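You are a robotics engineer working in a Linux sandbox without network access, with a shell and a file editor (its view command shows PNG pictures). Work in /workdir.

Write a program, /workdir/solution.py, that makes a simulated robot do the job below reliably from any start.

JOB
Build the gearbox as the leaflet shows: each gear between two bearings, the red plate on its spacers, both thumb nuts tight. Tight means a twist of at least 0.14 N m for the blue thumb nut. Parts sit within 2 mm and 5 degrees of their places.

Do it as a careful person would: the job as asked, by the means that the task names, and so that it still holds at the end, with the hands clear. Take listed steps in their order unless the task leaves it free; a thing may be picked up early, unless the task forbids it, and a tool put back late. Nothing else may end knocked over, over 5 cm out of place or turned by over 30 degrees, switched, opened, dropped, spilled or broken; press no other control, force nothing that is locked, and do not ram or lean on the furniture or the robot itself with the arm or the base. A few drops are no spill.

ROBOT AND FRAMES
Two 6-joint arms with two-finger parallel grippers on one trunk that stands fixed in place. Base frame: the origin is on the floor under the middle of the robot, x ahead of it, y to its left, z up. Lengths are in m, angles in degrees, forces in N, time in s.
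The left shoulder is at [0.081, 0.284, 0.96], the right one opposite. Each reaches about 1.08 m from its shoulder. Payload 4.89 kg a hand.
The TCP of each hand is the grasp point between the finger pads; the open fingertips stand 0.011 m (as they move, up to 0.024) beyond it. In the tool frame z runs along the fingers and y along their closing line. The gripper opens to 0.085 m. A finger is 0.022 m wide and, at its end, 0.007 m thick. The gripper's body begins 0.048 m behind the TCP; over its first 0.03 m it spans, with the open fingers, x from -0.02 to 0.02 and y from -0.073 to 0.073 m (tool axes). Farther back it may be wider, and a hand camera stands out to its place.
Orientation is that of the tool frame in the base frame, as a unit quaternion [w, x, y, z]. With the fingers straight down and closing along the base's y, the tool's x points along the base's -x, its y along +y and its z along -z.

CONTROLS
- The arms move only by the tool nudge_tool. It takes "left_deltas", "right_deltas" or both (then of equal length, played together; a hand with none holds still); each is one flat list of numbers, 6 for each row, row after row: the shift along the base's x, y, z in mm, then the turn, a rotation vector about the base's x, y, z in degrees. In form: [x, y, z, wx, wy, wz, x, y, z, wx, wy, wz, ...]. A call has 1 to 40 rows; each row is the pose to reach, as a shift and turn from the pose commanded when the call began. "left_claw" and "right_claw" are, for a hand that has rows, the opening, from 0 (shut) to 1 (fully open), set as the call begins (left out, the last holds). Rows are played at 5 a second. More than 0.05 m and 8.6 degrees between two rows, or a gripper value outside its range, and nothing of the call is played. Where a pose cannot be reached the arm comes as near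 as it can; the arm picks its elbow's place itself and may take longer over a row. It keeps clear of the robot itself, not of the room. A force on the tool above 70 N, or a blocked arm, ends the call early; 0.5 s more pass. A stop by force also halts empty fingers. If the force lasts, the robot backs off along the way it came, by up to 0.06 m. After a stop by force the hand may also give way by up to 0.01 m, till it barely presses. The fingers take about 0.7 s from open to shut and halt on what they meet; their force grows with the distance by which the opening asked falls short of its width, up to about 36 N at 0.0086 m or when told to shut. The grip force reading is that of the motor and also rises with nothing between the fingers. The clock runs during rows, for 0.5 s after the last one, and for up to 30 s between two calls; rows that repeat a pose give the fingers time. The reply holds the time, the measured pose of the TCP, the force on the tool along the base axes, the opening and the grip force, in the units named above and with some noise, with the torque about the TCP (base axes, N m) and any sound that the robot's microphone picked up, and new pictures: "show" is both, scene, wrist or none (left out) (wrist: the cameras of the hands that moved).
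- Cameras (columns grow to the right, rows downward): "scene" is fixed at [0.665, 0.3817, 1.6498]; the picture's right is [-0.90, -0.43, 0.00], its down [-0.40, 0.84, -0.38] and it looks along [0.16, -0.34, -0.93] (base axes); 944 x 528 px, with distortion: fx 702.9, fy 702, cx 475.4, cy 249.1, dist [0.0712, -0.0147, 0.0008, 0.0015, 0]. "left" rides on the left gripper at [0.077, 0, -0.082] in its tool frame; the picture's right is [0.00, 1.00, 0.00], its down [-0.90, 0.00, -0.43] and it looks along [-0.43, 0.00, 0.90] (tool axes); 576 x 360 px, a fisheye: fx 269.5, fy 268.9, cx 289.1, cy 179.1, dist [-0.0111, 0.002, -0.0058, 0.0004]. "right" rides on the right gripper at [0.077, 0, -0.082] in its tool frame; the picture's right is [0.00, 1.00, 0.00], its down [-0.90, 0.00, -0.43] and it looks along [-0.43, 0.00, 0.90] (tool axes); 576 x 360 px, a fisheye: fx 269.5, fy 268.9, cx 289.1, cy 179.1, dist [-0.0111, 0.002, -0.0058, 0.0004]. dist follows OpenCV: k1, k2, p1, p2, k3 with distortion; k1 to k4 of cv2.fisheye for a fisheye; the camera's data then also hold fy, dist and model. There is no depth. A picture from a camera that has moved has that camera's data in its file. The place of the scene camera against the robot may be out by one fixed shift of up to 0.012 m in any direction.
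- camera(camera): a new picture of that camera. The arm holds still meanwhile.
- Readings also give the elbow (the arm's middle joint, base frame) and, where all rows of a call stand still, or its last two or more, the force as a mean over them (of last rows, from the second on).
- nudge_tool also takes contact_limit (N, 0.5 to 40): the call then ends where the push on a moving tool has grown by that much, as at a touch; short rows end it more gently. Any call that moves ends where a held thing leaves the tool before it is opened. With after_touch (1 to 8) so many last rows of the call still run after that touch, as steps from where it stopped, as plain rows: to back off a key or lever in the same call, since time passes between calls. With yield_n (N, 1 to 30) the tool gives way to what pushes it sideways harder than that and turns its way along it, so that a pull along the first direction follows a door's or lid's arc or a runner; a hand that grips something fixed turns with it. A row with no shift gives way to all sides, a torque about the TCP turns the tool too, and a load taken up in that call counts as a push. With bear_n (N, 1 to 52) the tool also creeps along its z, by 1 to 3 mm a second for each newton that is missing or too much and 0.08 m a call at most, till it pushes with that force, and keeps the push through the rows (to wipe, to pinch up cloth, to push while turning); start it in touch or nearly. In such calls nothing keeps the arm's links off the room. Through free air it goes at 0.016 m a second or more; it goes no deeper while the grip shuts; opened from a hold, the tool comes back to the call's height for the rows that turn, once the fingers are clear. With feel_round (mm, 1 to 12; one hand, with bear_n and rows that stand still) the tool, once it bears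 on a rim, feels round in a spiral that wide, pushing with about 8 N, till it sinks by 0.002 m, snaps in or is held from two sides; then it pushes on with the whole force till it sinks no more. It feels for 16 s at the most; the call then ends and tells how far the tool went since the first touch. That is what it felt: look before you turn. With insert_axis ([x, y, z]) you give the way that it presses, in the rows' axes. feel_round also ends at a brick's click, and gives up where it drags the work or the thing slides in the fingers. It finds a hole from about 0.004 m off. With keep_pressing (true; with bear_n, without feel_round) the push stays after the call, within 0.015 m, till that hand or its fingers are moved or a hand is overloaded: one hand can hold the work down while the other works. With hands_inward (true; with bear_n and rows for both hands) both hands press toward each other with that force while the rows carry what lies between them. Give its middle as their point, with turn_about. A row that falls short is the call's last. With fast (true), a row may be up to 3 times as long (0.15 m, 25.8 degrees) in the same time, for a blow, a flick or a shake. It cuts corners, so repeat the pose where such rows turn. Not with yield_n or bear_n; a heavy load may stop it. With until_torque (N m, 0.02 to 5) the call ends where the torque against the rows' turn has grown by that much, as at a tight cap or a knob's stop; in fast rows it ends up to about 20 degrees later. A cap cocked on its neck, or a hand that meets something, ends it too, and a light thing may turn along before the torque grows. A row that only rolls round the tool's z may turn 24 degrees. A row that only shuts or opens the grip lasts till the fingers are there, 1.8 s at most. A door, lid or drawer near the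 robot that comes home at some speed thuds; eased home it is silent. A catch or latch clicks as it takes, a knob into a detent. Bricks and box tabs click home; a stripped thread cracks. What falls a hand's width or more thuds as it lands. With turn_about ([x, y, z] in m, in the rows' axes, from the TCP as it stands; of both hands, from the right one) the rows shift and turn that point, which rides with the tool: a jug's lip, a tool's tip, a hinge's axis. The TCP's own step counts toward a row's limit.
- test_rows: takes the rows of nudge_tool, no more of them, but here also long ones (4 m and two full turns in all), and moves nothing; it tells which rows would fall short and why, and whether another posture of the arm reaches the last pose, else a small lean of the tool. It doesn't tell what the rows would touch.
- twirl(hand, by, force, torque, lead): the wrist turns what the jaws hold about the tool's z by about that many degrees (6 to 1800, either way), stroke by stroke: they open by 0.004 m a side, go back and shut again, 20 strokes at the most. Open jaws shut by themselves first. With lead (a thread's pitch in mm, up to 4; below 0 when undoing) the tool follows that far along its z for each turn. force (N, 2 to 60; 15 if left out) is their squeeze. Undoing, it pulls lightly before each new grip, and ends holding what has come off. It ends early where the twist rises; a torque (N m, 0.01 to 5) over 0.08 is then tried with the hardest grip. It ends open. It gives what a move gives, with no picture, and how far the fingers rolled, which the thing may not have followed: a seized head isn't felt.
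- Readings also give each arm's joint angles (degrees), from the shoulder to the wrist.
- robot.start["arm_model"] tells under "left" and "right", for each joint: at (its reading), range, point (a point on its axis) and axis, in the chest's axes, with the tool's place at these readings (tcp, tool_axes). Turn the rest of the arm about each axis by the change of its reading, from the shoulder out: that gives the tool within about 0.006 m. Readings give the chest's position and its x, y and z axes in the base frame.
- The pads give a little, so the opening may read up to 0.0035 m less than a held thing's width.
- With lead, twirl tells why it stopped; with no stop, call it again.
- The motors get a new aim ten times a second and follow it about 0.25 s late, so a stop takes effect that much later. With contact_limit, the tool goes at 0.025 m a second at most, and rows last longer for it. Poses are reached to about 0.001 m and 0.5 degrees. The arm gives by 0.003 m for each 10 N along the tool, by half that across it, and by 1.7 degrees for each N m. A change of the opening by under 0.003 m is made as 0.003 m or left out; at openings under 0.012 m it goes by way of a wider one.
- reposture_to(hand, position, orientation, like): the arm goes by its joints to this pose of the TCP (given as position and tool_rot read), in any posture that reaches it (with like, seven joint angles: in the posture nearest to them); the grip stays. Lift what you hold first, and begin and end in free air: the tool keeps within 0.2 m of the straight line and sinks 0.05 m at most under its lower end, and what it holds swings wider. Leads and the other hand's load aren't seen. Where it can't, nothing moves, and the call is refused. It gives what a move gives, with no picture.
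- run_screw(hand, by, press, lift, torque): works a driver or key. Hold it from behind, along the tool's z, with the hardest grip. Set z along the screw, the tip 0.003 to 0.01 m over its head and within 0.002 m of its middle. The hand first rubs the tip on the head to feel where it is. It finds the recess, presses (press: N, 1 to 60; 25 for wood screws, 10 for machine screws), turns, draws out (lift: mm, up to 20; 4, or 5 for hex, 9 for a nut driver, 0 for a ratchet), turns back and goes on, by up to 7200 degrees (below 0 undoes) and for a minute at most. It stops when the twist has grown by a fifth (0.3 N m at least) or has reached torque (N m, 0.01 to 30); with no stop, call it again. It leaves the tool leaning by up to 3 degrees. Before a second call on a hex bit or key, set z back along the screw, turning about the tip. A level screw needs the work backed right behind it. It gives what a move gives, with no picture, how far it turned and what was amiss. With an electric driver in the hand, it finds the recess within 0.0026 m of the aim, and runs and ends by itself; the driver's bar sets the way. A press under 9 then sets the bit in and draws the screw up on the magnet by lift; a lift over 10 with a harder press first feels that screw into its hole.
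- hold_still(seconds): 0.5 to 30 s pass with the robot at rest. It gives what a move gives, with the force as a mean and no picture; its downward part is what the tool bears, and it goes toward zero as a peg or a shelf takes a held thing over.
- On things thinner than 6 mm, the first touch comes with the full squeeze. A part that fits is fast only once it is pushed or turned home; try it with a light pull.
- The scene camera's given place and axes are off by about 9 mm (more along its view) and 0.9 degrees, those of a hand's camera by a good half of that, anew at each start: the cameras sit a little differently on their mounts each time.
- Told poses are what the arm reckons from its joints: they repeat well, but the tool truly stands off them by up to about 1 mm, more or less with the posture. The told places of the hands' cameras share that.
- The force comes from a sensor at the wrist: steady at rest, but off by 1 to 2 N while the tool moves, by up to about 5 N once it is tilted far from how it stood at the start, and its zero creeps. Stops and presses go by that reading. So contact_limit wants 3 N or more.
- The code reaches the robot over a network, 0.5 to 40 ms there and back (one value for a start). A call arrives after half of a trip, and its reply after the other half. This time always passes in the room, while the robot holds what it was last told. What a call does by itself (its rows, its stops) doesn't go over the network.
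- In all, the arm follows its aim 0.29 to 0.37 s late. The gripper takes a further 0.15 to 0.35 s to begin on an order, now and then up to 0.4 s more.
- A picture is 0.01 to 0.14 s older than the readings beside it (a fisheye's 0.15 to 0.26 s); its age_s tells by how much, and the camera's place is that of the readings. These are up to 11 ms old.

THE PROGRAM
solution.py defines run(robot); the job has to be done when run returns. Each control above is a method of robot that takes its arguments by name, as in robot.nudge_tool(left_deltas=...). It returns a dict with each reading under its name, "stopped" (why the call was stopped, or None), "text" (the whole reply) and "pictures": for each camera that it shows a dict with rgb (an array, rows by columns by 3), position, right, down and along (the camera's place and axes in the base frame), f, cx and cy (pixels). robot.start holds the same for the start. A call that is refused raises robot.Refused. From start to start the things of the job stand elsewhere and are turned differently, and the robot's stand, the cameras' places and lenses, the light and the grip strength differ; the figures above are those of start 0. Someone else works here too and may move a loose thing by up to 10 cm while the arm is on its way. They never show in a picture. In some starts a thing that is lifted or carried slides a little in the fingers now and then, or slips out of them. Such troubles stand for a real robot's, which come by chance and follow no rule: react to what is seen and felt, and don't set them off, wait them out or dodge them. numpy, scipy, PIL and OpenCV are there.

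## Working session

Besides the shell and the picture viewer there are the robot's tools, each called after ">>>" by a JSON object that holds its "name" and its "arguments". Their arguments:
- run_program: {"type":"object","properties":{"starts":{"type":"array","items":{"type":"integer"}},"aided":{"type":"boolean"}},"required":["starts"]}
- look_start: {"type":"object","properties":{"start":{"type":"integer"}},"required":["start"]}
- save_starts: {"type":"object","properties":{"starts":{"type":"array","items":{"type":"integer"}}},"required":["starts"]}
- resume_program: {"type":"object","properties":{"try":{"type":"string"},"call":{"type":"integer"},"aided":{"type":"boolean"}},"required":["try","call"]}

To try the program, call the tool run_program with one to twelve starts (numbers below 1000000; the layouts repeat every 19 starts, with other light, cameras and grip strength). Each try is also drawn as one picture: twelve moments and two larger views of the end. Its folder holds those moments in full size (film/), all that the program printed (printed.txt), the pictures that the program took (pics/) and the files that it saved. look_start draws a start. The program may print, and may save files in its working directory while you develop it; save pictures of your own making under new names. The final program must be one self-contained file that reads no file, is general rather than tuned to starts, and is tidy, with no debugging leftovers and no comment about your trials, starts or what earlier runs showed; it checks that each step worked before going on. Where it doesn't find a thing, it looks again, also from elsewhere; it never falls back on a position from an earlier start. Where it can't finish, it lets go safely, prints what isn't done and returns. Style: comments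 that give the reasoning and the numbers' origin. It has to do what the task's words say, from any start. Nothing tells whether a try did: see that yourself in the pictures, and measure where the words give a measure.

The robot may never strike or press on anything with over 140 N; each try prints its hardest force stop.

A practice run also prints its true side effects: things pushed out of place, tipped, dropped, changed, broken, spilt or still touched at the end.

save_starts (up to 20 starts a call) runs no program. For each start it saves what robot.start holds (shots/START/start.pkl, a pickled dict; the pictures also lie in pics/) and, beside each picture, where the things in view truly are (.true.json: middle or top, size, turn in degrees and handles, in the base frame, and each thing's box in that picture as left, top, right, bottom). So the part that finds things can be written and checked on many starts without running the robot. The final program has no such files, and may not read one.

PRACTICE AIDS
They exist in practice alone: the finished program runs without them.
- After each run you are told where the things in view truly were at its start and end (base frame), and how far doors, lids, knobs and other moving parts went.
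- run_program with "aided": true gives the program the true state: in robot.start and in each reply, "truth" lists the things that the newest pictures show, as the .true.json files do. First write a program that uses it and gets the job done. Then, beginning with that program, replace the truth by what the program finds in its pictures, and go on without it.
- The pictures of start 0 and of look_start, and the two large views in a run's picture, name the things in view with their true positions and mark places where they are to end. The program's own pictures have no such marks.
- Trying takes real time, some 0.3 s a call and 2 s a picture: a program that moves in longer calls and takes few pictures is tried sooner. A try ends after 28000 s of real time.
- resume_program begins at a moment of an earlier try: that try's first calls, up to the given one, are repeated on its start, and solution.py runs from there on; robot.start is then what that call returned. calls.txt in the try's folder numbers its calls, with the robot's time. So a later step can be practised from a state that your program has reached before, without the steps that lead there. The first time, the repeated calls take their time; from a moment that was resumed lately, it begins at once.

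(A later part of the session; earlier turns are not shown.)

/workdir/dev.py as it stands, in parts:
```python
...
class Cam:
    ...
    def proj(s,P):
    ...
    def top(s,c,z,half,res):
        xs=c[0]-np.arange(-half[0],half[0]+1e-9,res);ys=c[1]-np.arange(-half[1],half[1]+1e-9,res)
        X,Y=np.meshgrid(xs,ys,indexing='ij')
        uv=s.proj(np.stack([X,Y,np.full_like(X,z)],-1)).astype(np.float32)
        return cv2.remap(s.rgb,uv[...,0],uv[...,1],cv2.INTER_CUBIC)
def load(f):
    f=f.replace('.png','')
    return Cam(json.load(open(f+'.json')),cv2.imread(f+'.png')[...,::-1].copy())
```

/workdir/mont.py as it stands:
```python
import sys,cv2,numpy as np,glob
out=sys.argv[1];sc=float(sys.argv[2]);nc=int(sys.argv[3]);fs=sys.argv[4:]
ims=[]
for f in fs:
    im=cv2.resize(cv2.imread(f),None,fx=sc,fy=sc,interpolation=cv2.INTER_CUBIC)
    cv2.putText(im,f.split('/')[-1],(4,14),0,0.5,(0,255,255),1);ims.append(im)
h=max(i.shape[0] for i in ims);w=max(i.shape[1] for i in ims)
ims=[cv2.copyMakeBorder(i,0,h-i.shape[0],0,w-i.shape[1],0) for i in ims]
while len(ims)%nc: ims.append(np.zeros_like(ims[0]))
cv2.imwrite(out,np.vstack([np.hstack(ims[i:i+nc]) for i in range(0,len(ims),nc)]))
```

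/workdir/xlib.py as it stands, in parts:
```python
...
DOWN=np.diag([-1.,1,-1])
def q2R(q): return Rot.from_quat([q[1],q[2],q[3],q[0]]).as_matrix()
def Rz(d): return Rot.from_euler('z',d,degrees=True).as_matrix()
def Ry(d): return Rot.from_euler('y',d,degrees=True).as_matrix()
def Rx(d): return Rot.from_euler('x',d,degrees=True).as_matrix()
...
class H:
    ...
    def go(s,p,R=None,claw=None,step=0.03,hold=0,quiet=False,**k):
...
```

View /workdir/v/a.png

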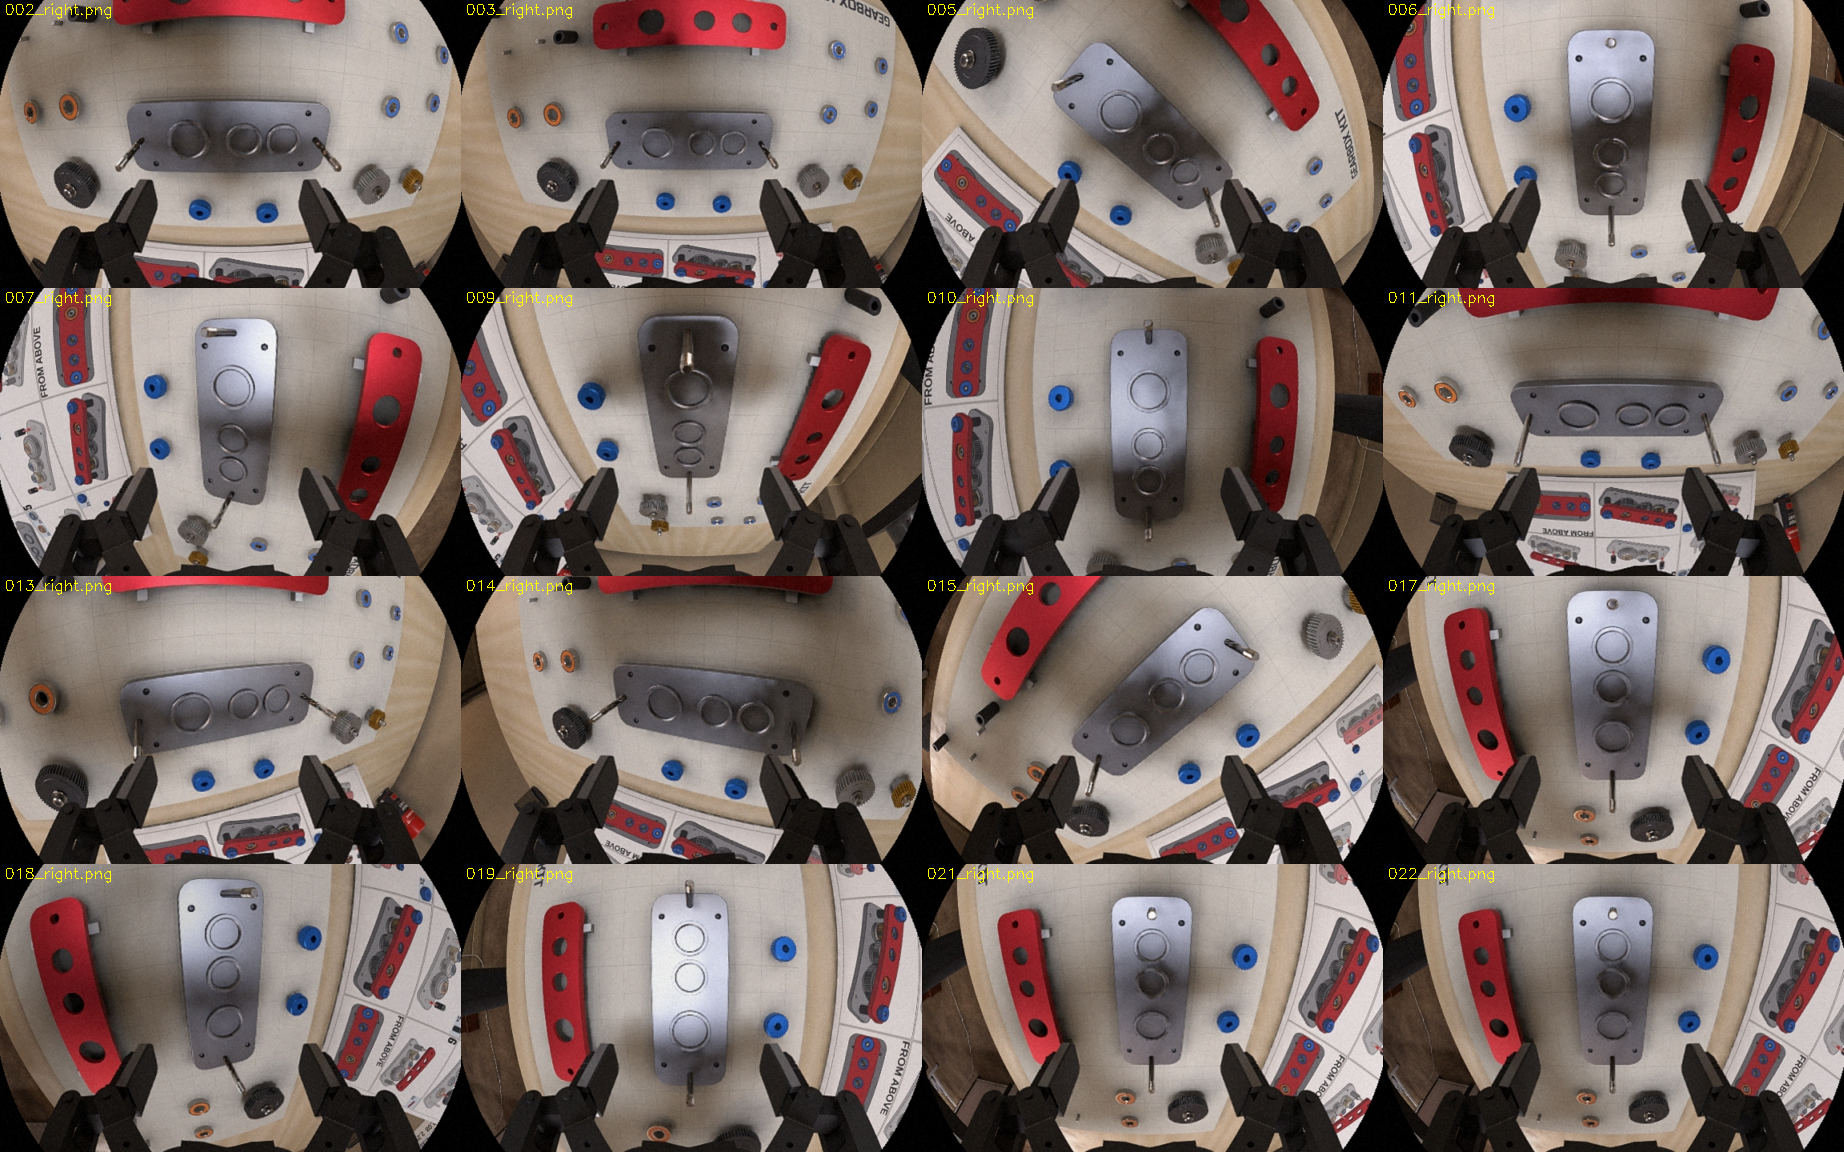

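```bash
cd /workdir; cat > cal1.py <<'E'
import pickle,sys
from dev import *
from scipy.optimize import least_squares
from xlib import q2R
from scipy import ndimage as ndi
L=pickle.load(open('runs/003_start1/log.pkl','rb'))
print(L[15]['text'],L[15]['taken'])
def moved(c,x):
    import copy
    d=copy.copy(c);d.p=c.p+c.R@x[:3]*1e-3;d.R=c.R@Rot.from_rotvec(np.radians(x[3:6])).as_matrix();return d
res={}
for hand in('right','left'):
    V=[]
    for o in L:
        if hand in o['pictures'] and 't' in o:
            c=Cam(o['pictures'][hand],o['pictures'][hand]['rgb']);V.append(c)
            R=q2R(o[hand+'_tool_rot']);p=np.array(o[hand+'_position'])
            if len(V)<5:print(np.round(R.T@(c.p-p)*1000,2),np.round(Rot.from_matrix(R.T@c.R).as_rotvec(degrees=True),2))
    S=np.array([[0.825+a*0.024,b*0.066,0.756] for a in(1,-1) for b in(1,-1)])
    x=np.zeros(6)
    for it,half in enumerate((0.012,0.004,0.003)):
        obs=[]
        for i,c in enumerate(V):
            d=moved(c,x)
            for j,s in enumerate(S):
                g=d.top(s,s[2],[0.016,0.016],0.0002).astype(float).mean(2)
                g=np.log(g+8)
                e=ndi.gaussian_filter(g,14)-ndi.gaussian_filter(g,7)
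                n=int(half/0.0002);w=e[80-n:81+n,80-n:81+n]
                a,b=np.unravel_index(w.argmax(),w.shape);a+=80-n;b+=80-n
                # ring edge fit
                th=np.linspace(0,2*np.pi,32,endpoint=False);rr=np.arange(7,20,.25)
                pr=ndi.map_coordinates(np.exp(g),[a+np.outer(np.cos(th),rr),b+np.outer(np.sin(th),rr)],order=1)
                r=rr[ndi.gaussian_filter1d(pr,4,axis=1,order=1).argmax(1)]
                A=np.c_[np.ones(32),np.cos(th),np.sin(th)];k=least_squares(lambda k:A@k-r,[12,0,0],loss='soft_l1',f_scale=.5).x
                P=s-np.array([a+k[1]-80,b+k[2]-80,0])*0.0002
                obs.append((i,j,d.proj(P),k[0]*.2))
        def f(v):
            return np.concatenate([moved(V[i],v[:6]).proj(v[6:].reshape(4,3)[j]*1e-3)-uv for i,j,uv,_ in obs])
        r=least_squares(f,np.r_[x,S.ravel()*1e3],loss='cauchy',f_scale=0.7);x=r.x[:6];S=r.x[6:].reshape(4,3)*1e-3
    print(hand,np.round(x,2));print(np.round(S*1e3,2),'rad',np.median([o[3] for o in obs]))
    e=r.fun.reshape(len(V),4,2)
    for i in range(len(V)):print(i,np.round(e[i].ravel(),1))
    res[hand]=x
pickle.dump(res,open('cal1.pkl','wb'))
E
python3 cal1.py
```

```text
taken 
[ 77.3    0.85 -81.8 ] [-19.95 -19.92  88.35]
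[ 77.24   0.4  -81.95] [-19.95 -19.85  88.28]
[ 76.51   0.6  -81.8 ] [-19.99 -19.87  88.37]
[ 76.32   0.22 -81.69] [-20.09 -19.96  88.34]
right [ 0.8   2.37 -2.85  0.42  0.65 -0.17]
[[848.2   67.06 756.4 ]
 [848.84 -65.03 756.63]
 [800.12  66.84 756.44]
 [800.81 -65.24 756.59]] rad 2.573967772445215
0 [-0.  -0.2 -0.2 -0.1 -0.2 -0.1 -0.1 -0.3]
1 [-0.   0.   0.2  0.  -0.   0.3  0.1  0.1]
2 [ 0.3 -0.6 -0.2  0.   0.2  0.2 -0.1 -0. ]
3 [0.3 0.1 0.2 0.1 0.5 0.1 0.2 0.1]
4 [ 1.  -0.6 -0.  -0.4  0.1 -0.2 -0.1 -0.3]
5 [ 0.2  0.1 -0.2 -0.  -0.1  0.3 -0.1  0.2]
6 [-0.4  0.2  0.1  0.2 -0.   0.  -0.1  0.2]
7 [ 0.2  0.2  0.1  0.3 -0.1 -0.1  0.1 -0.1]
8 [-0.2 -0.2  0.1  0.4 -0.1  0.1 -0.   0.2]
9 [-0.2  0.5 -0.3  0.2 -0.3 -0.1 -0.3  0.1]
10 [ 0.3 -0.3  0.  -0.8  0.1 -0.7  0.  -0.8]
11 [-0.1  0.4 -0.7 -0.1  0.   0.1 -0.   0.3]
12 [ 0.3  0.1 -0.4 -0.1  0.1 -0.  -0.5 -0.5]
13 [0.3 0.2 0.3 0.2 0.2 0.2 0.1 0.5]
14 [ 0.1 -0.4 -0.3 -0.4  0.1 -0.4  0.   0. ]
[ 76.8   0.1 -82.2] [-19.93 -19.89  88.33]
[ 77.1  -0.1 -82.1] [-19.96 -19.95  88.31]
[ 76.93   0.18 -82.2 ] [-20.04 -19.87  88.39]
[ 77.   -0.1 -82.1] [-20.06 -19.9   88.31]
left [-0.11 -0.38  3.45 -0.13  0.23  0.06]
[[848.28  66.4  757.3 ]
 [848.99 -65.42 757.55]
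 [800.37  66.07 757.32]
 [801.18 -65.72 757.53]] rad 2.5988543981474574
0 [ 0.1 -0.7  0.2 -0.6  0.1 -0.5  0.2 -0.5]
1 [0.2 0.3 0.  0.3 0.1 0.2 0.  0.5]
2 [ 0.4 -0.4 -0.1  0.2  0.4  0.1 -0.1 -0. ]
3 [ 0.2  0.3 -0.   0.2  0.4  0.1  0.1  0.1]
4 [ 0.8 -0.3 -0.  -0.2  0.  -0.2 -0.2 -0.2]
5 [-0.5 -0.1 -0.6  0.2 -0.4 -0.1 -0.5  0.2]
6 [ 0.3  0.4  0.1 -0.1  0.1  0.2  0.   0.1]
7 [0.2 0.2 0.3 0.1 0.  0.1 0.3 0.1]
8 [-1.   2.4 -0.6  3.7 -1.   3.  -0.9  4.1]
9 [-0.4 -0.1 -0.3 -0.2 -0.7 -0.3 -0.2 -0.5]
10 [ 0.3 -0.   0.1 -0.6  0.4 -0.   0.2 -0.5]
11 [ 0.2 -0.1 -0.6  0.1 -0.1 -0.2 -0.3  0.2]
12 [ 0.6  0.2 -0.2  0.   0.5  0.1 -0.2 -0.1]
13 [1.5 0.6 1.1 2.2 0.8 0.4 0.8 2.2]
14 [-0.5 -0.3 -1.1 -0.6 -0.6 -0.2 -0.5  0. ]
```

```bash
cd /workdir; cat > cal2.py <<'E'
import pickle,sys,copy
from dev import *
from scipy.optimize import least_squares
from scipy import ndimage as ndi
L=pickle.load(open('runs/003_start1/log.pkl','rb'));res=pickle.load(open('cal1.pkl','rb'))
def moved(c,x):
    d=copy.copy(c);d.p=c.p+c.R@x[:3]*1e-3;d.R=c.R@Rot.from_rotvec(np.radians(x[3:6])).as_matrix();return d
V={h:[moved(Cam(o['pictures'][h],o['pictures'][h]['rgb']),res[h]) for o in L if h in o['pictures'] and 't' in o] for h in res}
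C={'right':np.array([824.49,0.91,756.5])*1e-3,'left':np.array([824.7,0.33,757.4])*1e-3}
yaw=np.radians(0.3);RB=Rot.from_euler('z',yaw).as_matrix()
def plane(c,o,u,v,nu,nv,res):
    a,b=np.meshgrid(np.arange(-nv,nv+1)*res,np.arange(-nu,nu+1)*res,indexing='ij')
    P=o+b[...,None]*u+a[...,None]*v
    uv=c.proj(P).astype(np.float32)
    return cv2.remap(c.rgb,uv[...,0],uv[...,1],cv2.INTER_CUBIC)
if __name__=='__main__':
    out=[]
    for dz in(-0.001,0.001,0.003,0.005):
        acc=0;n=0
        for h in V:
            for i,c in enumerate(V[h]):
                if h=='left' and i in(8,13):continue
                g=plane(c,C[h]+[0,0,dz],-RB[:,1],-RB[:,0],760,200,0.000125).astype(np.float32).mean(2)
                g=np.log(g+10);acc=acc+np.hypot(ndi.gaussian_filter(g,2,order=(0,1)),ndi.gaussian_filter(g,2,order=(1,0)));n+=1
        out.append(np.clip(acc/n*6000,0,255))
    cv2.imwrite('v/a.png',np.vstack(out))
E
python3 cal2.py
```

```text
[ WARN:0@9.148] global loadsave.cpp:1063 imwrite_ Unsupported depth image for selected encoder is fallbacked to CV_8U.
```

View /workdir/v/a.png

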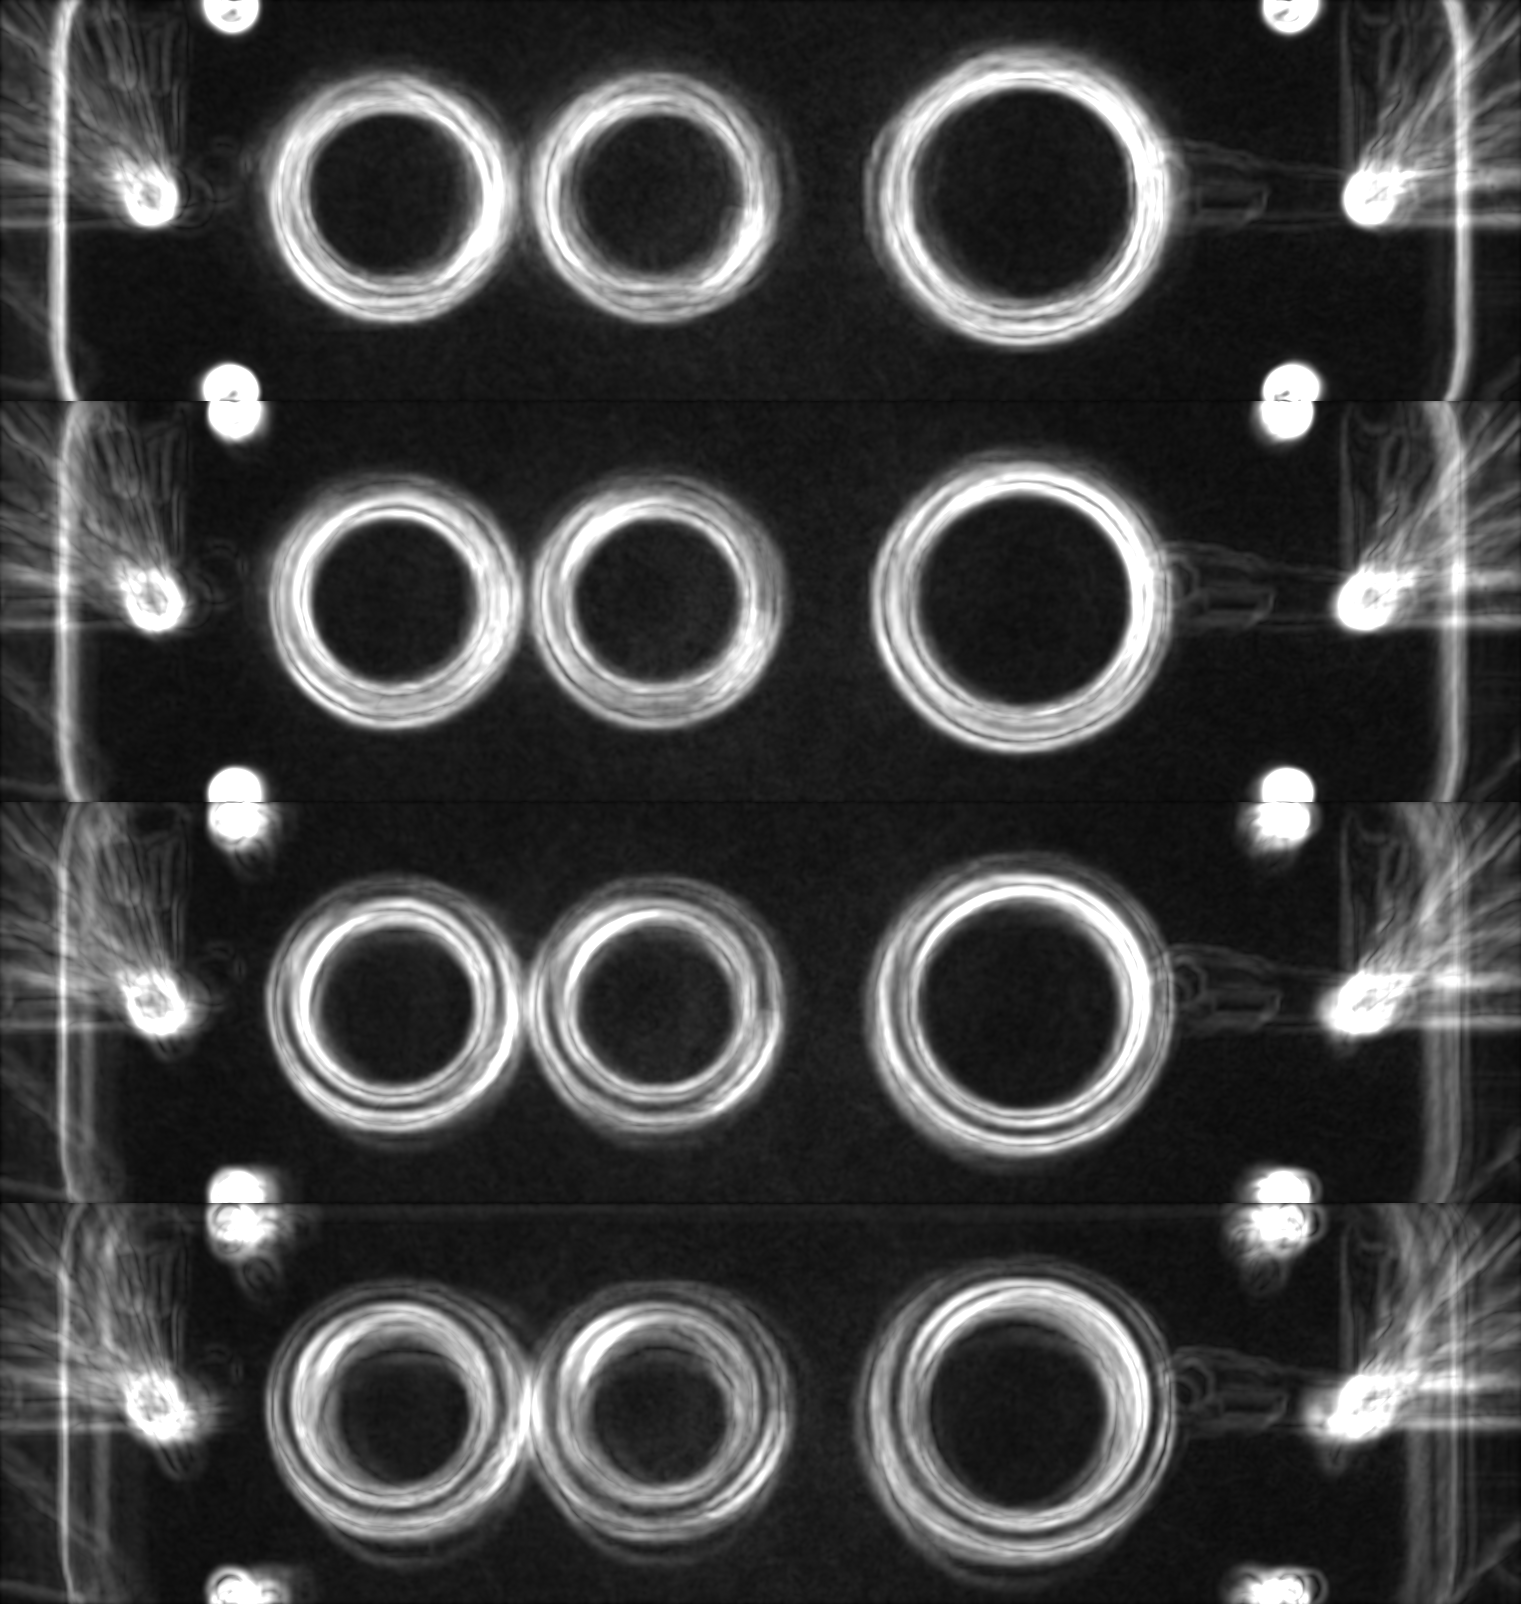

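```bash
cd /workdir
cat > solution.py <<'E'
import sys; sys.path.insert(0,'/workdir')
from xlib import *
def tip(g): return np.interp(g,[0,.012,.025,.038,.051,.064,.085],[.024,.0246,.024,.0229,.0208,.018,.0111])
def run(robot):
    r=H(robot,'right');l=H(robot,'left')
    C={'right':np.array([824.49,0.91])*1e-3,'left':np.array([824.7,0.33])*1e-3}
    def site(h,s): return C[h.n]+s*np.array([-0.0052,1])
    def pick(h,xy,d,ztip,R):
        h.go([*xy,0.86],R,claw=min(1,(d+0.014)/0.085))
        h.go([*xy,ztip+tip(d)],R,step=0.015,hold=1)
        h.go(h.cp,claw=0,hold=1)
        h.go([*xy,0.86],R,show='wrist',hold=1)
    def place(h,xy,d,ztip,R,push=10):
        h.go([*xy,0.86],R)
        h.go([*xy,ztip+tip(d)+0.009],R,step=0.02,hold=1,show='wrist')
        h.go([*xy,ztip+tip(d)-0.006],R,step=0.002,contact_limit=4)
        print('   tip z at touch',h.p[2]-tip(d))
        h.go(h.cp,bear_n=push,hold=6)
        print('   tip z pressed',h.p[2]-tip(d))
        h.go(h.cp,claw=(d+0.010)/0.085,hold=2)
        h.go([*xy,0.85],R,show='wrist',hold=1)
    RL=Rz(-90)@DOWN;RR=Rz(90)@DOWN
    pick(l,[0.79,0.16],0.022,0.752,RL);place(l,site(l,0.0129),0.022,0.760,RL)
    pick(l,[0.715,0.16],0.022,0.752,RL);place(l,site(l,0.04575),0.022,0.760,RL)
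    l.go([0.75,0.25,0.95])
    pick(r,[0.79,-0.155],0.028,0.752,RR);place(r,site(r,-0.0325),0.028,0.760,RR)
    pick(r,[0.875,-0.17],0.053,0.762,RR)
    r.go([0.72,-0.03,0.90],RR)
    # left camera looks at held gear from the side
    R=Rx(-65)@Rz(-90)@DOWN
    cam=np.array([0.077,0,-0.082]);al=np.array([-0.43,0,0.90])
    print(R)
E
```

```text
(no output)
```

>>> {"name": "run_program", "arguments": {"starts": [1], "aided": true}}

```text
start 1: the program ran to its end; ended at 67 s after 36 calls; force stops 0; side effects: gearbox large is still touched; picture: runs/004_start1/film.png
truly, at the start (base frame, m): small sealed bearing middle [0.778, 0.236, 0.752], turned -44.0 degrees; small sealed bearing middle [0.79, 0.16, 0.752], turned -90.0 degrees; small gear middle [0.875, 0.225, 0.767], turned -90.0 degrees; small sealed bearing middle [0.718, 0.243, 0.752], turned -177.0 degrees; small sealed bearing middle [0.715, 0.16, 0.752], turned -90.0 degrees; medium gear middle [0.875, 0.155, 0.767], turned -90.0 degrees; large sealed bearing middle [0.79, -0.155, 0.752], turned -90.0 degrees; large sealed bearing middle [0.79, -0.225, 0.752], turned -90.0 degrees; large gear middle [0.875, -0.17, 0.767], turned -90.0 degrees; gearbox top plate middle [0.705, 0.0, 0.76], turned -90.0 degrees; spacer sleeve middle [0.708, -0.12, 0.762], turned -55.0 degrees; spacer sleeve middle [0.645, -0.245, 0.762], turned -128.0 degrees; blue thumb nut middle [0.908, 0.04, 0.755], turned -90.0 degrees; blue thumb nut middle [0.903, -0.029, 0.755], turned -57.0 degrees; gearbox kit board middle [0.79, 0.0, 0.751], turned -90.0 degrees; gearbox base plate middle [0.825, 0.0, 0.777], turned -90.0 degrees
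truly, at the end (base frame, m): small sealed bearing middle [0.778, 0.236, 0.752], turned -44.0 degrees; small sealed bearing middle [0.825, 0.013, 0.76], turned -90.0 degrees; small gear middle [0.875, 0.225, 0.767], turned -90.0 degrees; small sealed bearing middle [0.718, 0.243, 0.752], turned -177.0 degrees; small sealed bearing middle [0.825, 0.046, 0.76], turned -90.0 degrees; medium gear middle [0.875, 0.155, 0.767], turned -90.0 degrees; large sealed bearing middle [0.825, -0.032, 0.76], turned -90.0 degrees; large sealed bearing middle [0.79, -0.225, 0.752], turned -90.0 degrees; large gear middle [0.719, -0.029, 0.884], turned -90.0 degrees; gearbox top plate middle [0.705, 0.0, 0.76], turned -90.0 degrees; spacer sleeve middle [0.708, -0.12, 0.762], turned -55.0 degrees; spacer sleeve middle [0.645, -0.245, 0.762], turned -128.0 degrees; blue thumb nut middle [0.908, 0.04, 0.755], turned -90.0 degrees; blue thumb nut middle [0.903, -0.029, 0.755], turned -57.0 degrees; gearbox kit board middle [0.79, 0.0, 0.751], turned -90.0 degrees; gearbox base plate middle [0.825, 0.0, 0.777], turned -90.0 degrees
 [-0.2 -0.3  6.8] [-0.2 -0.   0.2] [-0.5, 0.2, 0.8] 0.022 42.3 31.6 ['stopped in row 5 (left hand): the force on the tool changed by as much as was asked; the commanded pose now li']
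   tip z at touch 0.7607615384615385
l [0.8243 0.0458 0.7849] err [ 0.3 -0.1  0. ] [-0.2 -0.2  0.1] [-0.4, 0.2, 8.0] 0.022 42.1 33.6 []
   tip z pressed 0.7607615384615385
l [0.8246 0.0457 0.7849] err [-0.1  0.   0.1] [-0.2 -0.2  0.1] [0.1, 0.0, 0.0] 0.0316 0.0 35.5 []
l [0.8245 0.0461 0.85  ] err [-1.2  0.1 -5.8] [-0.1  0.1  0.2] [0.0, 0.0, -0.2] 0.0316 0.0 36.9 []
l [0.75 0.25 0.95] err [-0.4  0.3 -6.5] [-0.2  0.1  0.2] [0.3, -0.2, 0.0] 0.0316 0.1 39.1 []
r [ 0.79  -0.155  0.86 ] err [-0.2  0.9  0.2] [0.  0.  0.2] [-0.1, -0.4, 0.2] 0.0424 0.0 42.2 []
r [ 0.79   -0.155   0.7757] err [ 0.2  0.4 -0.1] [-0.  -0.2  0.2] [-0.1, -0.9, 0.5] 0.0424 0.0 44.2 []
r [ 0.79   -0.155   0.7757] err [ 0.2  0.4 -0.1] [-0.  -0.2  0.2] [0.0, -0.8, 0.3] 0.028 41.4 45.8 []
r [ 0.79  -0.155  0.86 ] err [0.2 0.5 0.1] [-0.  -0.2  0.2] [0.2, -0.8, -0.8] 0.028 42.2 47.2 []
r [ 0.8247 -0.0316  0.86  ] err [-0.6  0.4 -0.1] [-0.  -0.2  0.2] [-0.5, -0.4, -0.9] 0.028 41.8 49.0 []
r [ 0.8247 -0.0316  0.7927] err [-0.2  0.1  0.2] [-0.  -0.2  0.2] [0.2, -1.0, 0.1] 0.028 41.5 50.6 []
r [ 0.8247 -0.0316  0.7777] err [ 0.  -0.1  6.6] [-0.  -0.2  0.2] [0.5, -1.0, 0.5] 0.028 42.0 52.6 ['stopped in row 7 (right hand): the force on the tool changed by as much as was asked; the commanded pose now l']
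   tip z at touch 0.7605538461538461
r [ 0.8247 -0.0317  0.7843] err [ 0.   0.1 -0.1] [-0.  -0.2  0.2] [-1.9, -2.5, 9.4] 0.028 41.5 54.6 []
   tip z pressed 0.7604538461538461
r [ 0.8247 -0.0316  0.7842] err [0.  0.  0.1] [-0.  -0.2  0.2] [0.1, -1.3, -0.1] 0.0376 0.1 56.7 []
r [ 0.8247 -0.0316  0.85  ] err [ 0.   0.7 -5.7] [-0.  -0.2  0.2] [0.0, -0.5, -0.7] 0.0376 0.0 58.1 []
r [ 0.875 -0.17   0.86 ] err [-0.4  0.5 -5. ] [ 0.1 -0.1  0.2] [-0.1, -0.7, 0.7] 0.0676 0.0 59.8 []
r [ 0.875  -0.17    0.7824] err [-0.3  0.  -5.5] [-0.  -0.2  0.2] [-0.6, 0.5, 0.0] 0.0676 0.1 61.8 []
r [ 0.875  -0.17    0.7824] err [-0.3  0.  -5.3] [-0.  -0.2  0.2] [-0.6, 0.4, -0.1] 0.0528 41.1 63.4 []
r [ 0.875 -0.17   0.86 ] err [ 0.   0.5 -5.4] [-0.  -0.2  0.2] [-0.1, -0.2, -2.0] 0.0528 41.0 64.8 []
r [ 0.72 -0.03  0.9 ] err [-0.6  0.8 -5.7] [0.1 0.1 0. ] [0.1, -0.4, -1.6] 0.0528 42.0 67.1 []
[[-2.22044605e-16  1.00000000e+00  0.00000000e+00]
 [ 4.22618262e-01  9.38401050e-17 -9.06307787e-01]
 [-9.06307787e-01 -2.01240755e-16 -4.22618262e-01]]
```

```bash
cd /workdir; cut -c1-130 runs/004_start1/printed.txt | head -22; python3 mont.py v/a.png 1.0 3 $(ls runs/004_start1/pics/*.png | grep -v 000_)
```

```text
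l [0.79 0.16 0.86] err [-0.5  0.   0. ] [-0.1 -0.1 -0. ] [-0.2, 0.3, 0.2] 0.0356 0.1 3.2 []
l [0.79   0.16   0.7761] err [-0.2 -0.3 -0.2] [-0.3 -0.  -0. ] [-0.4, 0.0, 0.3] 0.0356 0.2 5.3 []
l [0.79   0.16   0.7761] err [-0.2 -0.3 -0.2] [-0.3 -0.  -0. ] [-0.5, 0.3, 0.3] 0.022 42.0 6.7 []
l [0.79 0.16 0.86] err [-0.4 -0.4 -0.1] [-0.2  0.1  0.2] [0.2, 0.1, -0.5] 0.022 41.6 8.1 []
l [0.8246 0.0132 0.86  ] err [-0.5 -0.2 -0.4] [-0.3 -0.  -0. ] [-0.5, -0.2, -0.5] 0.022 41.7 9.9 []
l [0.8246 0.0132 0.7931] err [-0.3 -0.  -0. ] [-0.3 -0.  -0. ] [0.1, -0.3, 0.6] 0.022 41.8 11.6 []
l [0.8246 0.0132 0.7781] err [0.1 0.1 6.8] [-0.3 -0.  -0. ] [0.0, -0.2, 0.7] 0.022 41.8 13.5 ['stopped in row 7 (left hand): the f
   tip z at touch 0.7607615384615385
l [0.8247 0.0133 0.7849] err [ 0.1  0.  -0.1] [-0.2 -0.1 -0. ] [-3.0, 0.9, 11.1] 0.022 42.5 15.5 []
   tip z pressed 0.7606615384615385
l [0.8248 0.0133 0.7848] err [-0.1  0.   0.1] [-0.3 -0.  -0. ] [-0.2, 0.1, 0.1] 0.0316 0.1 17.6 []
l [0.8246 0.0132 0.85  ] err [-0.4  0.1 -5.5] [-0.3 -0.  -0. ] [-0.2, 0.0, 0.1] 0.0316 0.0 19.0 []
l [0.715 0.16  0.86 ] err [-0.8  0.3 -5.5] [-0.4 -0.1  0.2] [0.0, -0.4, -0.1] 0.0356 0.1 21.0 []
l [0.715  0.16   0.7761] err [ 0.  -0.1 -5. ] [-0.2 -0.   0.2] [-0.8, -0.2, 2.3] 0.0356 0.1 23.0 []
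l [0.715  0.16   0.7761] err [-0.2 -0.1 -3.9] [-0.2 -0.   0.2] [-0.7, 0.5, 5.5] 0.022 41.4 25.3 []
l [0.715 0.16  0.86 ] err [-0.6 -0.3 -5.4] [-0.2 -0.   0.2] [-0.3, -0.2, -0.4] 0.022 41.7 26.7 []
l [0.8245 0.0461 0.86  ] err [-1.2 -0.3 -5.9] [-0.2 -0.   0.2] [-0.4, 0.4, 0.0] 0.022 41.5 28.5 []
l [0.8245 0.0461 0.7931] err [-0.4 -0.3 -5.5] [-0.2 -0.   0.2] [0.3, -0.2, -0.1] 0.022 41.5 30.1 []
l [0.8245 0.0461 0.7781] err [-0.2 -0.3  6.8] [-0.2 -0.   0.2] [-0.5, 0.2, 0.8] 0.022 42.3 31.6 ['stopped in row 5 (left hand): th
   tip z at touch 0.7607615384615385
l [0.8243 0.0458 0.7849] err [ 0.3 -0.1  0. ] [-0.2 -0.2  0.1] [-0.4, 0.2, 8.0] 0.022 42.1 33.6 []
   tip z pressed 0.7607615384615385
```

View /workdir/v/a.png

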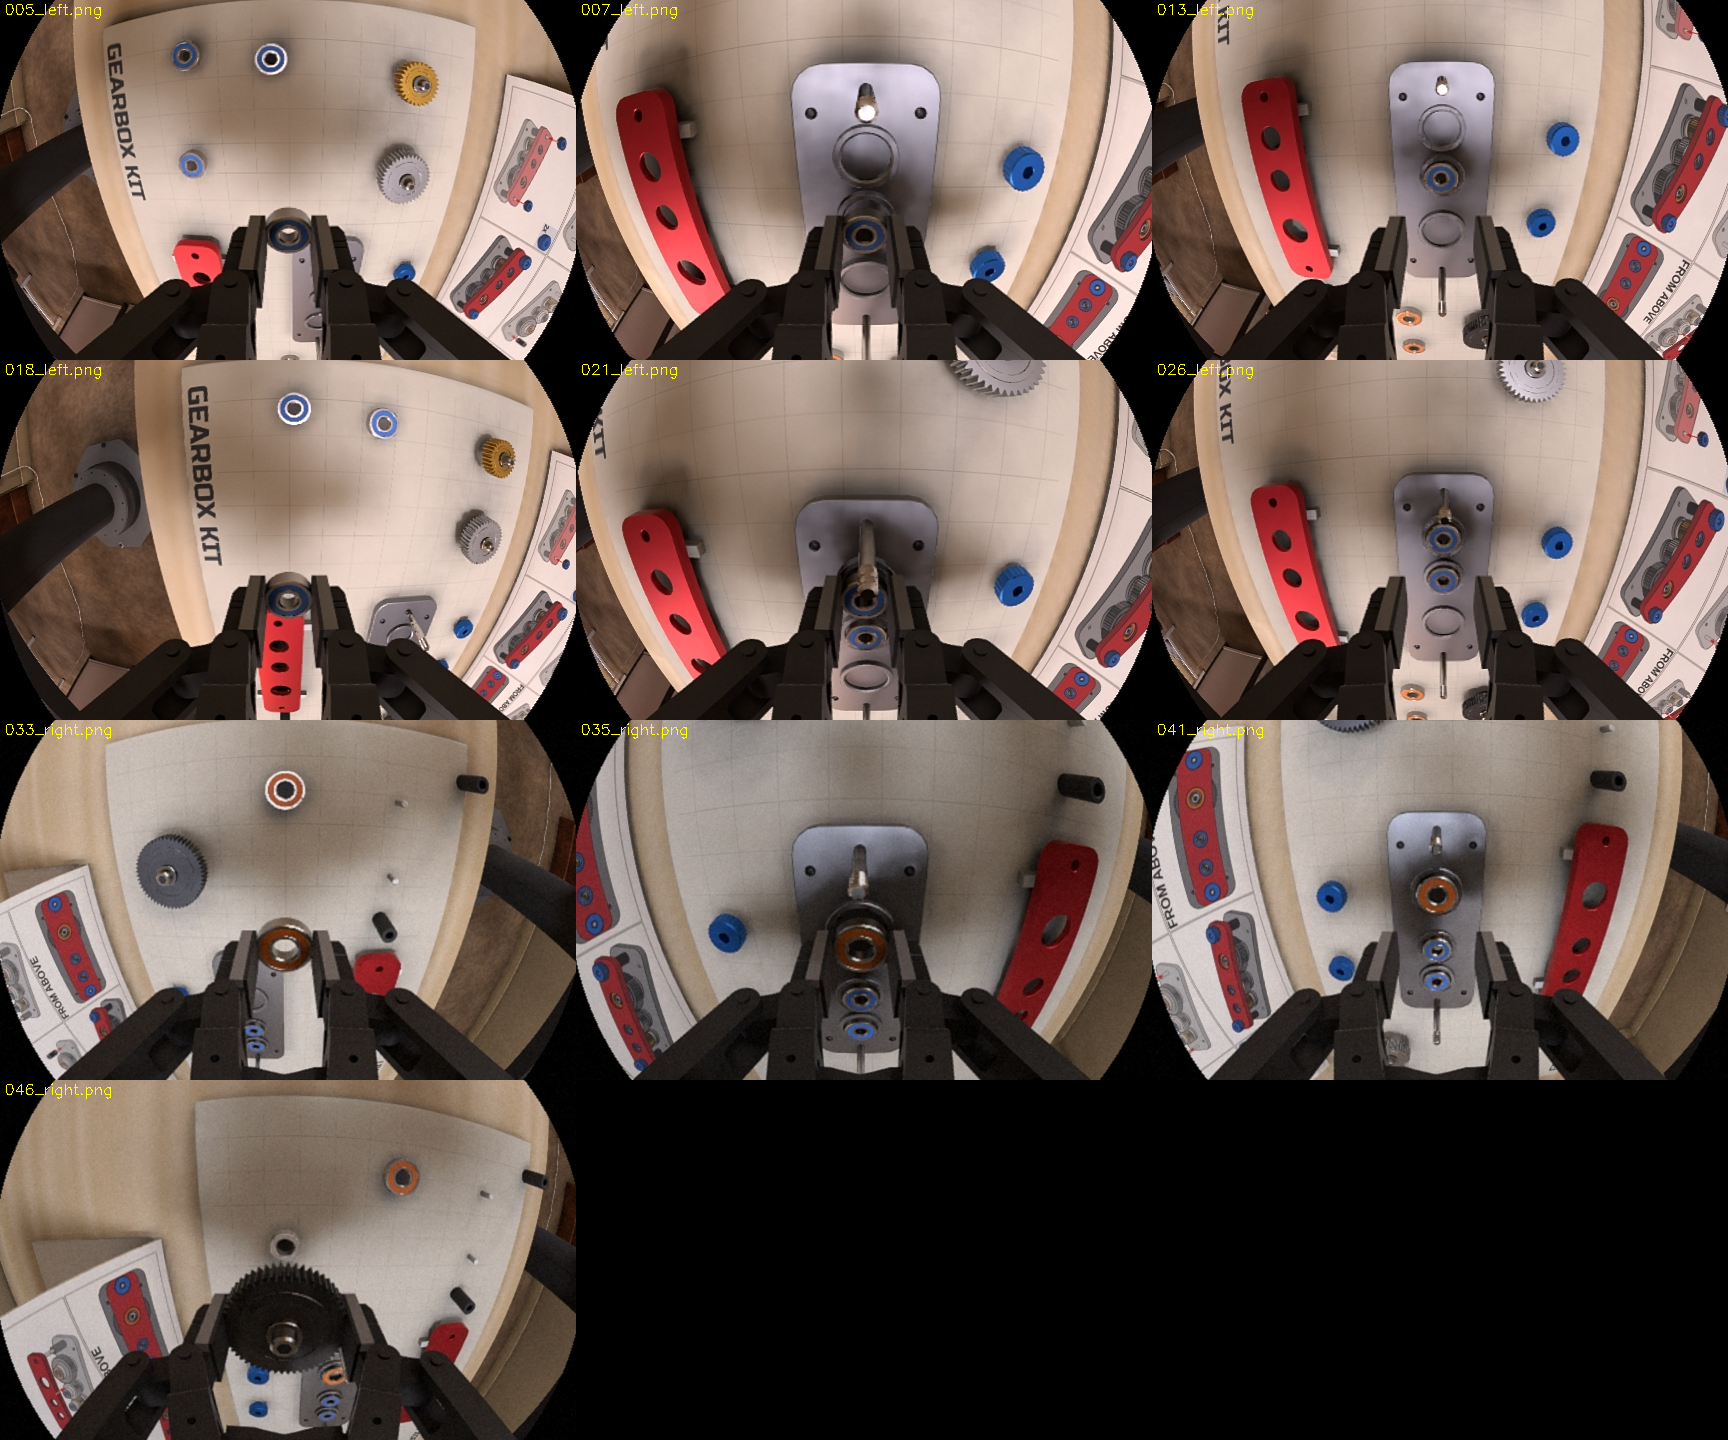

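```bash
cd /workdir
cat > solution.py <<'E'
import sys; sys.path.insert(0,'/workdir')
from xlib import *
def tip(g): return np.interp(g,[0,.012,.025,.038,.051,.064,.085],[.024,.0246,.024,.0229,.0208,.018,.0111])
def run(robot):
    r=H(robot,'right');l=H(robot,'left')
    def show(h,o,xy,d,ztip,R,sg,ang=(-90,)):
        h.go([*xy,0.87],R,claw=min(1,(d+0.014)/0.085))
        h.go([*xy,ztip+tip(d)],R,step=0.015,hold=1)
        h.go(h.cp,claw=0,hold=1)
        h.go([*xy,0.87],R,show='wrist',hold=2)
        for a in ang:
            Rs=Ry(a)@DOWN
            G=np.array([0.70,0,0.96])
            h.go(G-Rs[:,2]*0.02,Rs,hold=1)
            o.go([0.80,0,1.06],DOWN)
            o.go([0.775,0,0.975],DOWN,hold=3,show='wrist')
            o.go([0.80,0,1.06],DOWN)
            o.go([0.72,-0.33*sg,1.08],DOWN)
        h.go([*xy,0.87],R)
        h.go([*xy,ztip+tip(d)+0.0005],R,step=0.015,hold=1)
        h.go(h.cp,claw=min(1,(d+0.014)/0.085),hold=2)
        h.go([*xy,0.87],R)
    l.go([0.72,0.33,1.08],DOWN)
    show(r,l,[0.875,-0.17],0.053,0.765,DOWN,-1)
    show(r,l,[0.708,-0.12],0.014,0.765,Rz(90)@DOWN,-1)
    show(r,l,[0.705,0],0.044,0.757,Rz(90)@DOWN,-1,(-120,)) if 0 else None
    r.go([0.72,-0.33,1.08],DOWN)
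    show(l,r,[0.875,0.155],0.037,0.765,DOWN,1)
    show(l,r,[0.875,0.225],0.027,0.765,DOWN,1)
E
```

```text
(no output)
```

>>> {"name": "run_program", "arguments": {"starts": [1], "aided": true}}

```text
start 1: the program ran to its end; ended at 122 s after 54 calls; force stops 0; side effects: none; picture: runs/005_start1/film.png
truly, at the start (base frame, m): small sealed bearing middle [0.778, 0.236, 0.752], turned -44.0 degrees; small sealed bearing middle [0.79, 0.16, 0.752], turned -90.0 degrees; small gear middle [0.875, 0.225, 0.767], turned -90.0 degrees; small sealed bearing middle [0.718, 0.243, 0.752], turned -177.0 degrees; small sealed bearing middle [0.715, 0.16, 0.752], turned -90.0 degrees; medium gear middle [0.875, 0.155, 0.767], turned -90.0 degrees; large sealed bearing middle [0.79, -0.155, 0.752], turned -90.0 degrees; large sealed bearing middle [0.79, -0.225, 0.752], turned -90.0 degrees; large gear middle [0.875, -0.17, 0.767], turned -90.0 degrees; gearbox top plate middle [0.705, 0.0, 0.76], turned -90.0 degrees; spacer sleeve middle [0.708, -0.12, 0.762], turned -55.0 degrees; spacer sleeve middle [0.645, -0.245, 0.762], turned -128.0 degrees; blue thumb nut middle [0.908, 0.04, 0.755], turned -90.0 degrees; blue thumb nut middle [0.903, -0.029, 0.755], turned -57.0 degrees; gearbox kit board middle [0.79, 0.0, 0.751], turned -90.0 degrees; gearbox base plate middle [0.825, 0.0, 0.777], turned -90.0 degrees
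truly, at the end (base frame, m): small sealed bearing middle [0.778, 0.236, 0.752], turned -44.0 degrees; small sealed bearing middle [0.79, 0.16, 0.752], turned -90.0 degrees; small gear middle [0.875, 0.225, 0.767], turned -90.0 degrees; small sealed bearing middle [0.718, 0.243, 0.752], turned -177.0 degrees; small sealed bearing middle [0.715, 0.16, 0.752], turned -90.0 degrees; medium gear middle [0.875, 0.155, 0.767], turned -90.0 degrees; large sealed bearing middle [0.79, -0.155, 0.752], turned -90.0 degrees; large sealed bearing middle [0.79, -0.225, 0.752], turned -90.0 degrees; large gear middle [0.875, -0.17, 0.767], turned -90.0 degrees; gearbox top plate middle [0.705, 0.0, 0.76], turned -90.0 degrees; spacer sleeve middle [0.708, -0.12, 0.762], turned -56.0 degrees; spacer sleeve middle [0.645, -0.245, 0.762], turned -128.0 degrees; blue thumb nut middle [0.908, 0.04, 0.755], turned -90.0 degrees; blue thumb nut middle [0.903, -0.029, 0.755], turned -57.0 degrees; gearbox base plate middle [0.825, 0.0, 0.777], turned -90.0 degrees; gearbox kit board middle [0.79, 0.0, 0.751], turned -90.0 degrees
0.0276 0.0 65.0 []
l [0.875 0.155 0.87 ] err [-1.   0.4  0.4] [0. 0. 0.] [-0.2, 0.2, 0.5] 0.0512 0.1 68.7 []
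l [0.875 0.155 0.788] err [-0.4  0.4  0.5] [0. 0. 0.] [0.4, 0.1, 0.4] 0.0512 0.0 70.9 []
l [0.875 0.155 0.788] err [-0.4  0.2  0.7] [-0.2  0.   0. ] [-0.5, -2.3, 0.6] 0.0368 41.8 72.3 []
l [0.875 0.155 0.87 ] err [-0.6 -0.3 -0.1] [-0.1  0.   0. ] [0.4, 0.1, -1.7] 0.0368 41.6 74.8 []
l [0.68 0.   0.96] err [-0.9  0.1  0. ] [-0.2 -0.2  0.2] [2.8, 0.6, -3.3] 0.0368 41.9 78.0 []
r [0.8  0.   1.06] err [ 0.5  0.3 -0.2] [-0.1 -0.2  0. ] [-0.3, -0.5, -0.5] 0.0276 0.0 81.2 []
r [0.775 0.    0.975] err [-0.5  0.4  0.3] [-0.1 -0.2  0. ] [0.3, 0.2, -0.4] 0.0276 0.0 83.0 []
r [0.8  0.   1.06] err [-0.4  0.2  0.6] [ 0.  -0.3  0. ] [0.4, -0.4, -1.0] 0.0276 0.1 84.3 []
r [ 0.72 -0.33  1.08] err [-0.4 -0.2  0.4] [ 0.  -0.1  0.1] [-0.4, -0.9, -0.7] 0.0276 0.1 87.3 []
l [0.875 0.155 0.87 ] err [-0.6 -0.1  0.6] [-0.1  0.1  0. ] [0.2, -0.3, -1.2] 0.0368 42.1 90.3 []
l [0.875  0.155  0.7885] err [-0.4 -0.2  0.6] [0. 0. 0.] [0.1, 0.2, 1.2] 0.0368 41.7 92.3 []
l [0.875  0.155  0.7885] err [-0.2 -0.2  0.1] [0. 0. 0.] [0.3, 0.5, 0.3] 0.0508 0.1 94.0 []
l [0.875 0.155 0.87 ] err [-0.5 -0.3  0.2] [0. 0. 0.] [0.1, -0.1, 0.3] 0.0508 0.0 95.2 []
l [0.875 0.225 0.87 ] err [ 0.2 -0.3  0.2] [-0.1  0.   0. ] [-0.1, -0.3, 0.3] 0.0408 0.1 96.4 []
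l [0.875  0.225  0.7888] err [ 0.2 -0.4  0.4] [0. 0. 0.] [0.0, 0.4, 0.0] 0.0408 0.0 98.4 []
l [0.875  0.225  0.7888] err [ 0.1 -0.5  0.6] [-0.1  0.   0. ] [0.0, -0.1, 0.4] 0.0268 42.0 100.1 []
l [0.875 0.225 0.87 ] err [ 0.  -0.4 -0.2] [0. 0. 0.] [0.3, 0.3, -0.9] 0.0268 41.5 101.7 []
l [0.68 0.   0.96] err [-0.4  0.2  0.3] [ 0.  -0.   0.3] [3.0, 0.9, -2.9] 0.0268 42.0 104.9 []
r [0.8  0.   1.06] err [-0.1  0.4  0.2] [-0.1  0.   0. ] [-0.2, -0.4, 0.2] 0.0276 0.0 108.3 []
r [0.775 0.    0.975] err [ 0.3  0.3 -0.3] [-0.1  0.   0. ] [0.4, 0.0, -0.5] 0.0276 0.0 110.2 []
r [0.8  0.   1.06] err [0.4 0.5 0.8] [ 0.  -0.2  0. ] [-0.4, -1.1, 0.0] 0.0276 0.0 111.4 []
r [ 0.72 -0.33  1.08] err [-0.3 -0.1  0.2] [ 0.  -0.1  0.1] [0.2, -0.4, -1.3] 0.0276 0.1 114.4 []
l [0.875 0.225 0.87 ] err [-0.1 -0.3 -0.9] [ 0.1 -0.1  0.2] [-0.2, 0.2, -1.0] 0.0268 41.5 117.6 []
l [0.875  0.225  0.7893] err [-0.2 -0.6  0.4] [ 0.1 -0.2  0.2] [0.1, 0.7, -0.2] 0.0268 42.1 119.6 []
l [0.875  0.225  0.7893] err [-0.2 -0.6  0.5] [ 0.1 -0.2  0.2] [-0.1, 0.6, 0.5] 0.0416 0.0 121.2 []
l [0.875 0.225 0.87 ] err [-0.4 -0.3  0.3] [ 0.1 -0.2  0.2] [-0.1, 0.4, -0.2] 0.0416 0.0 122.5 []
```

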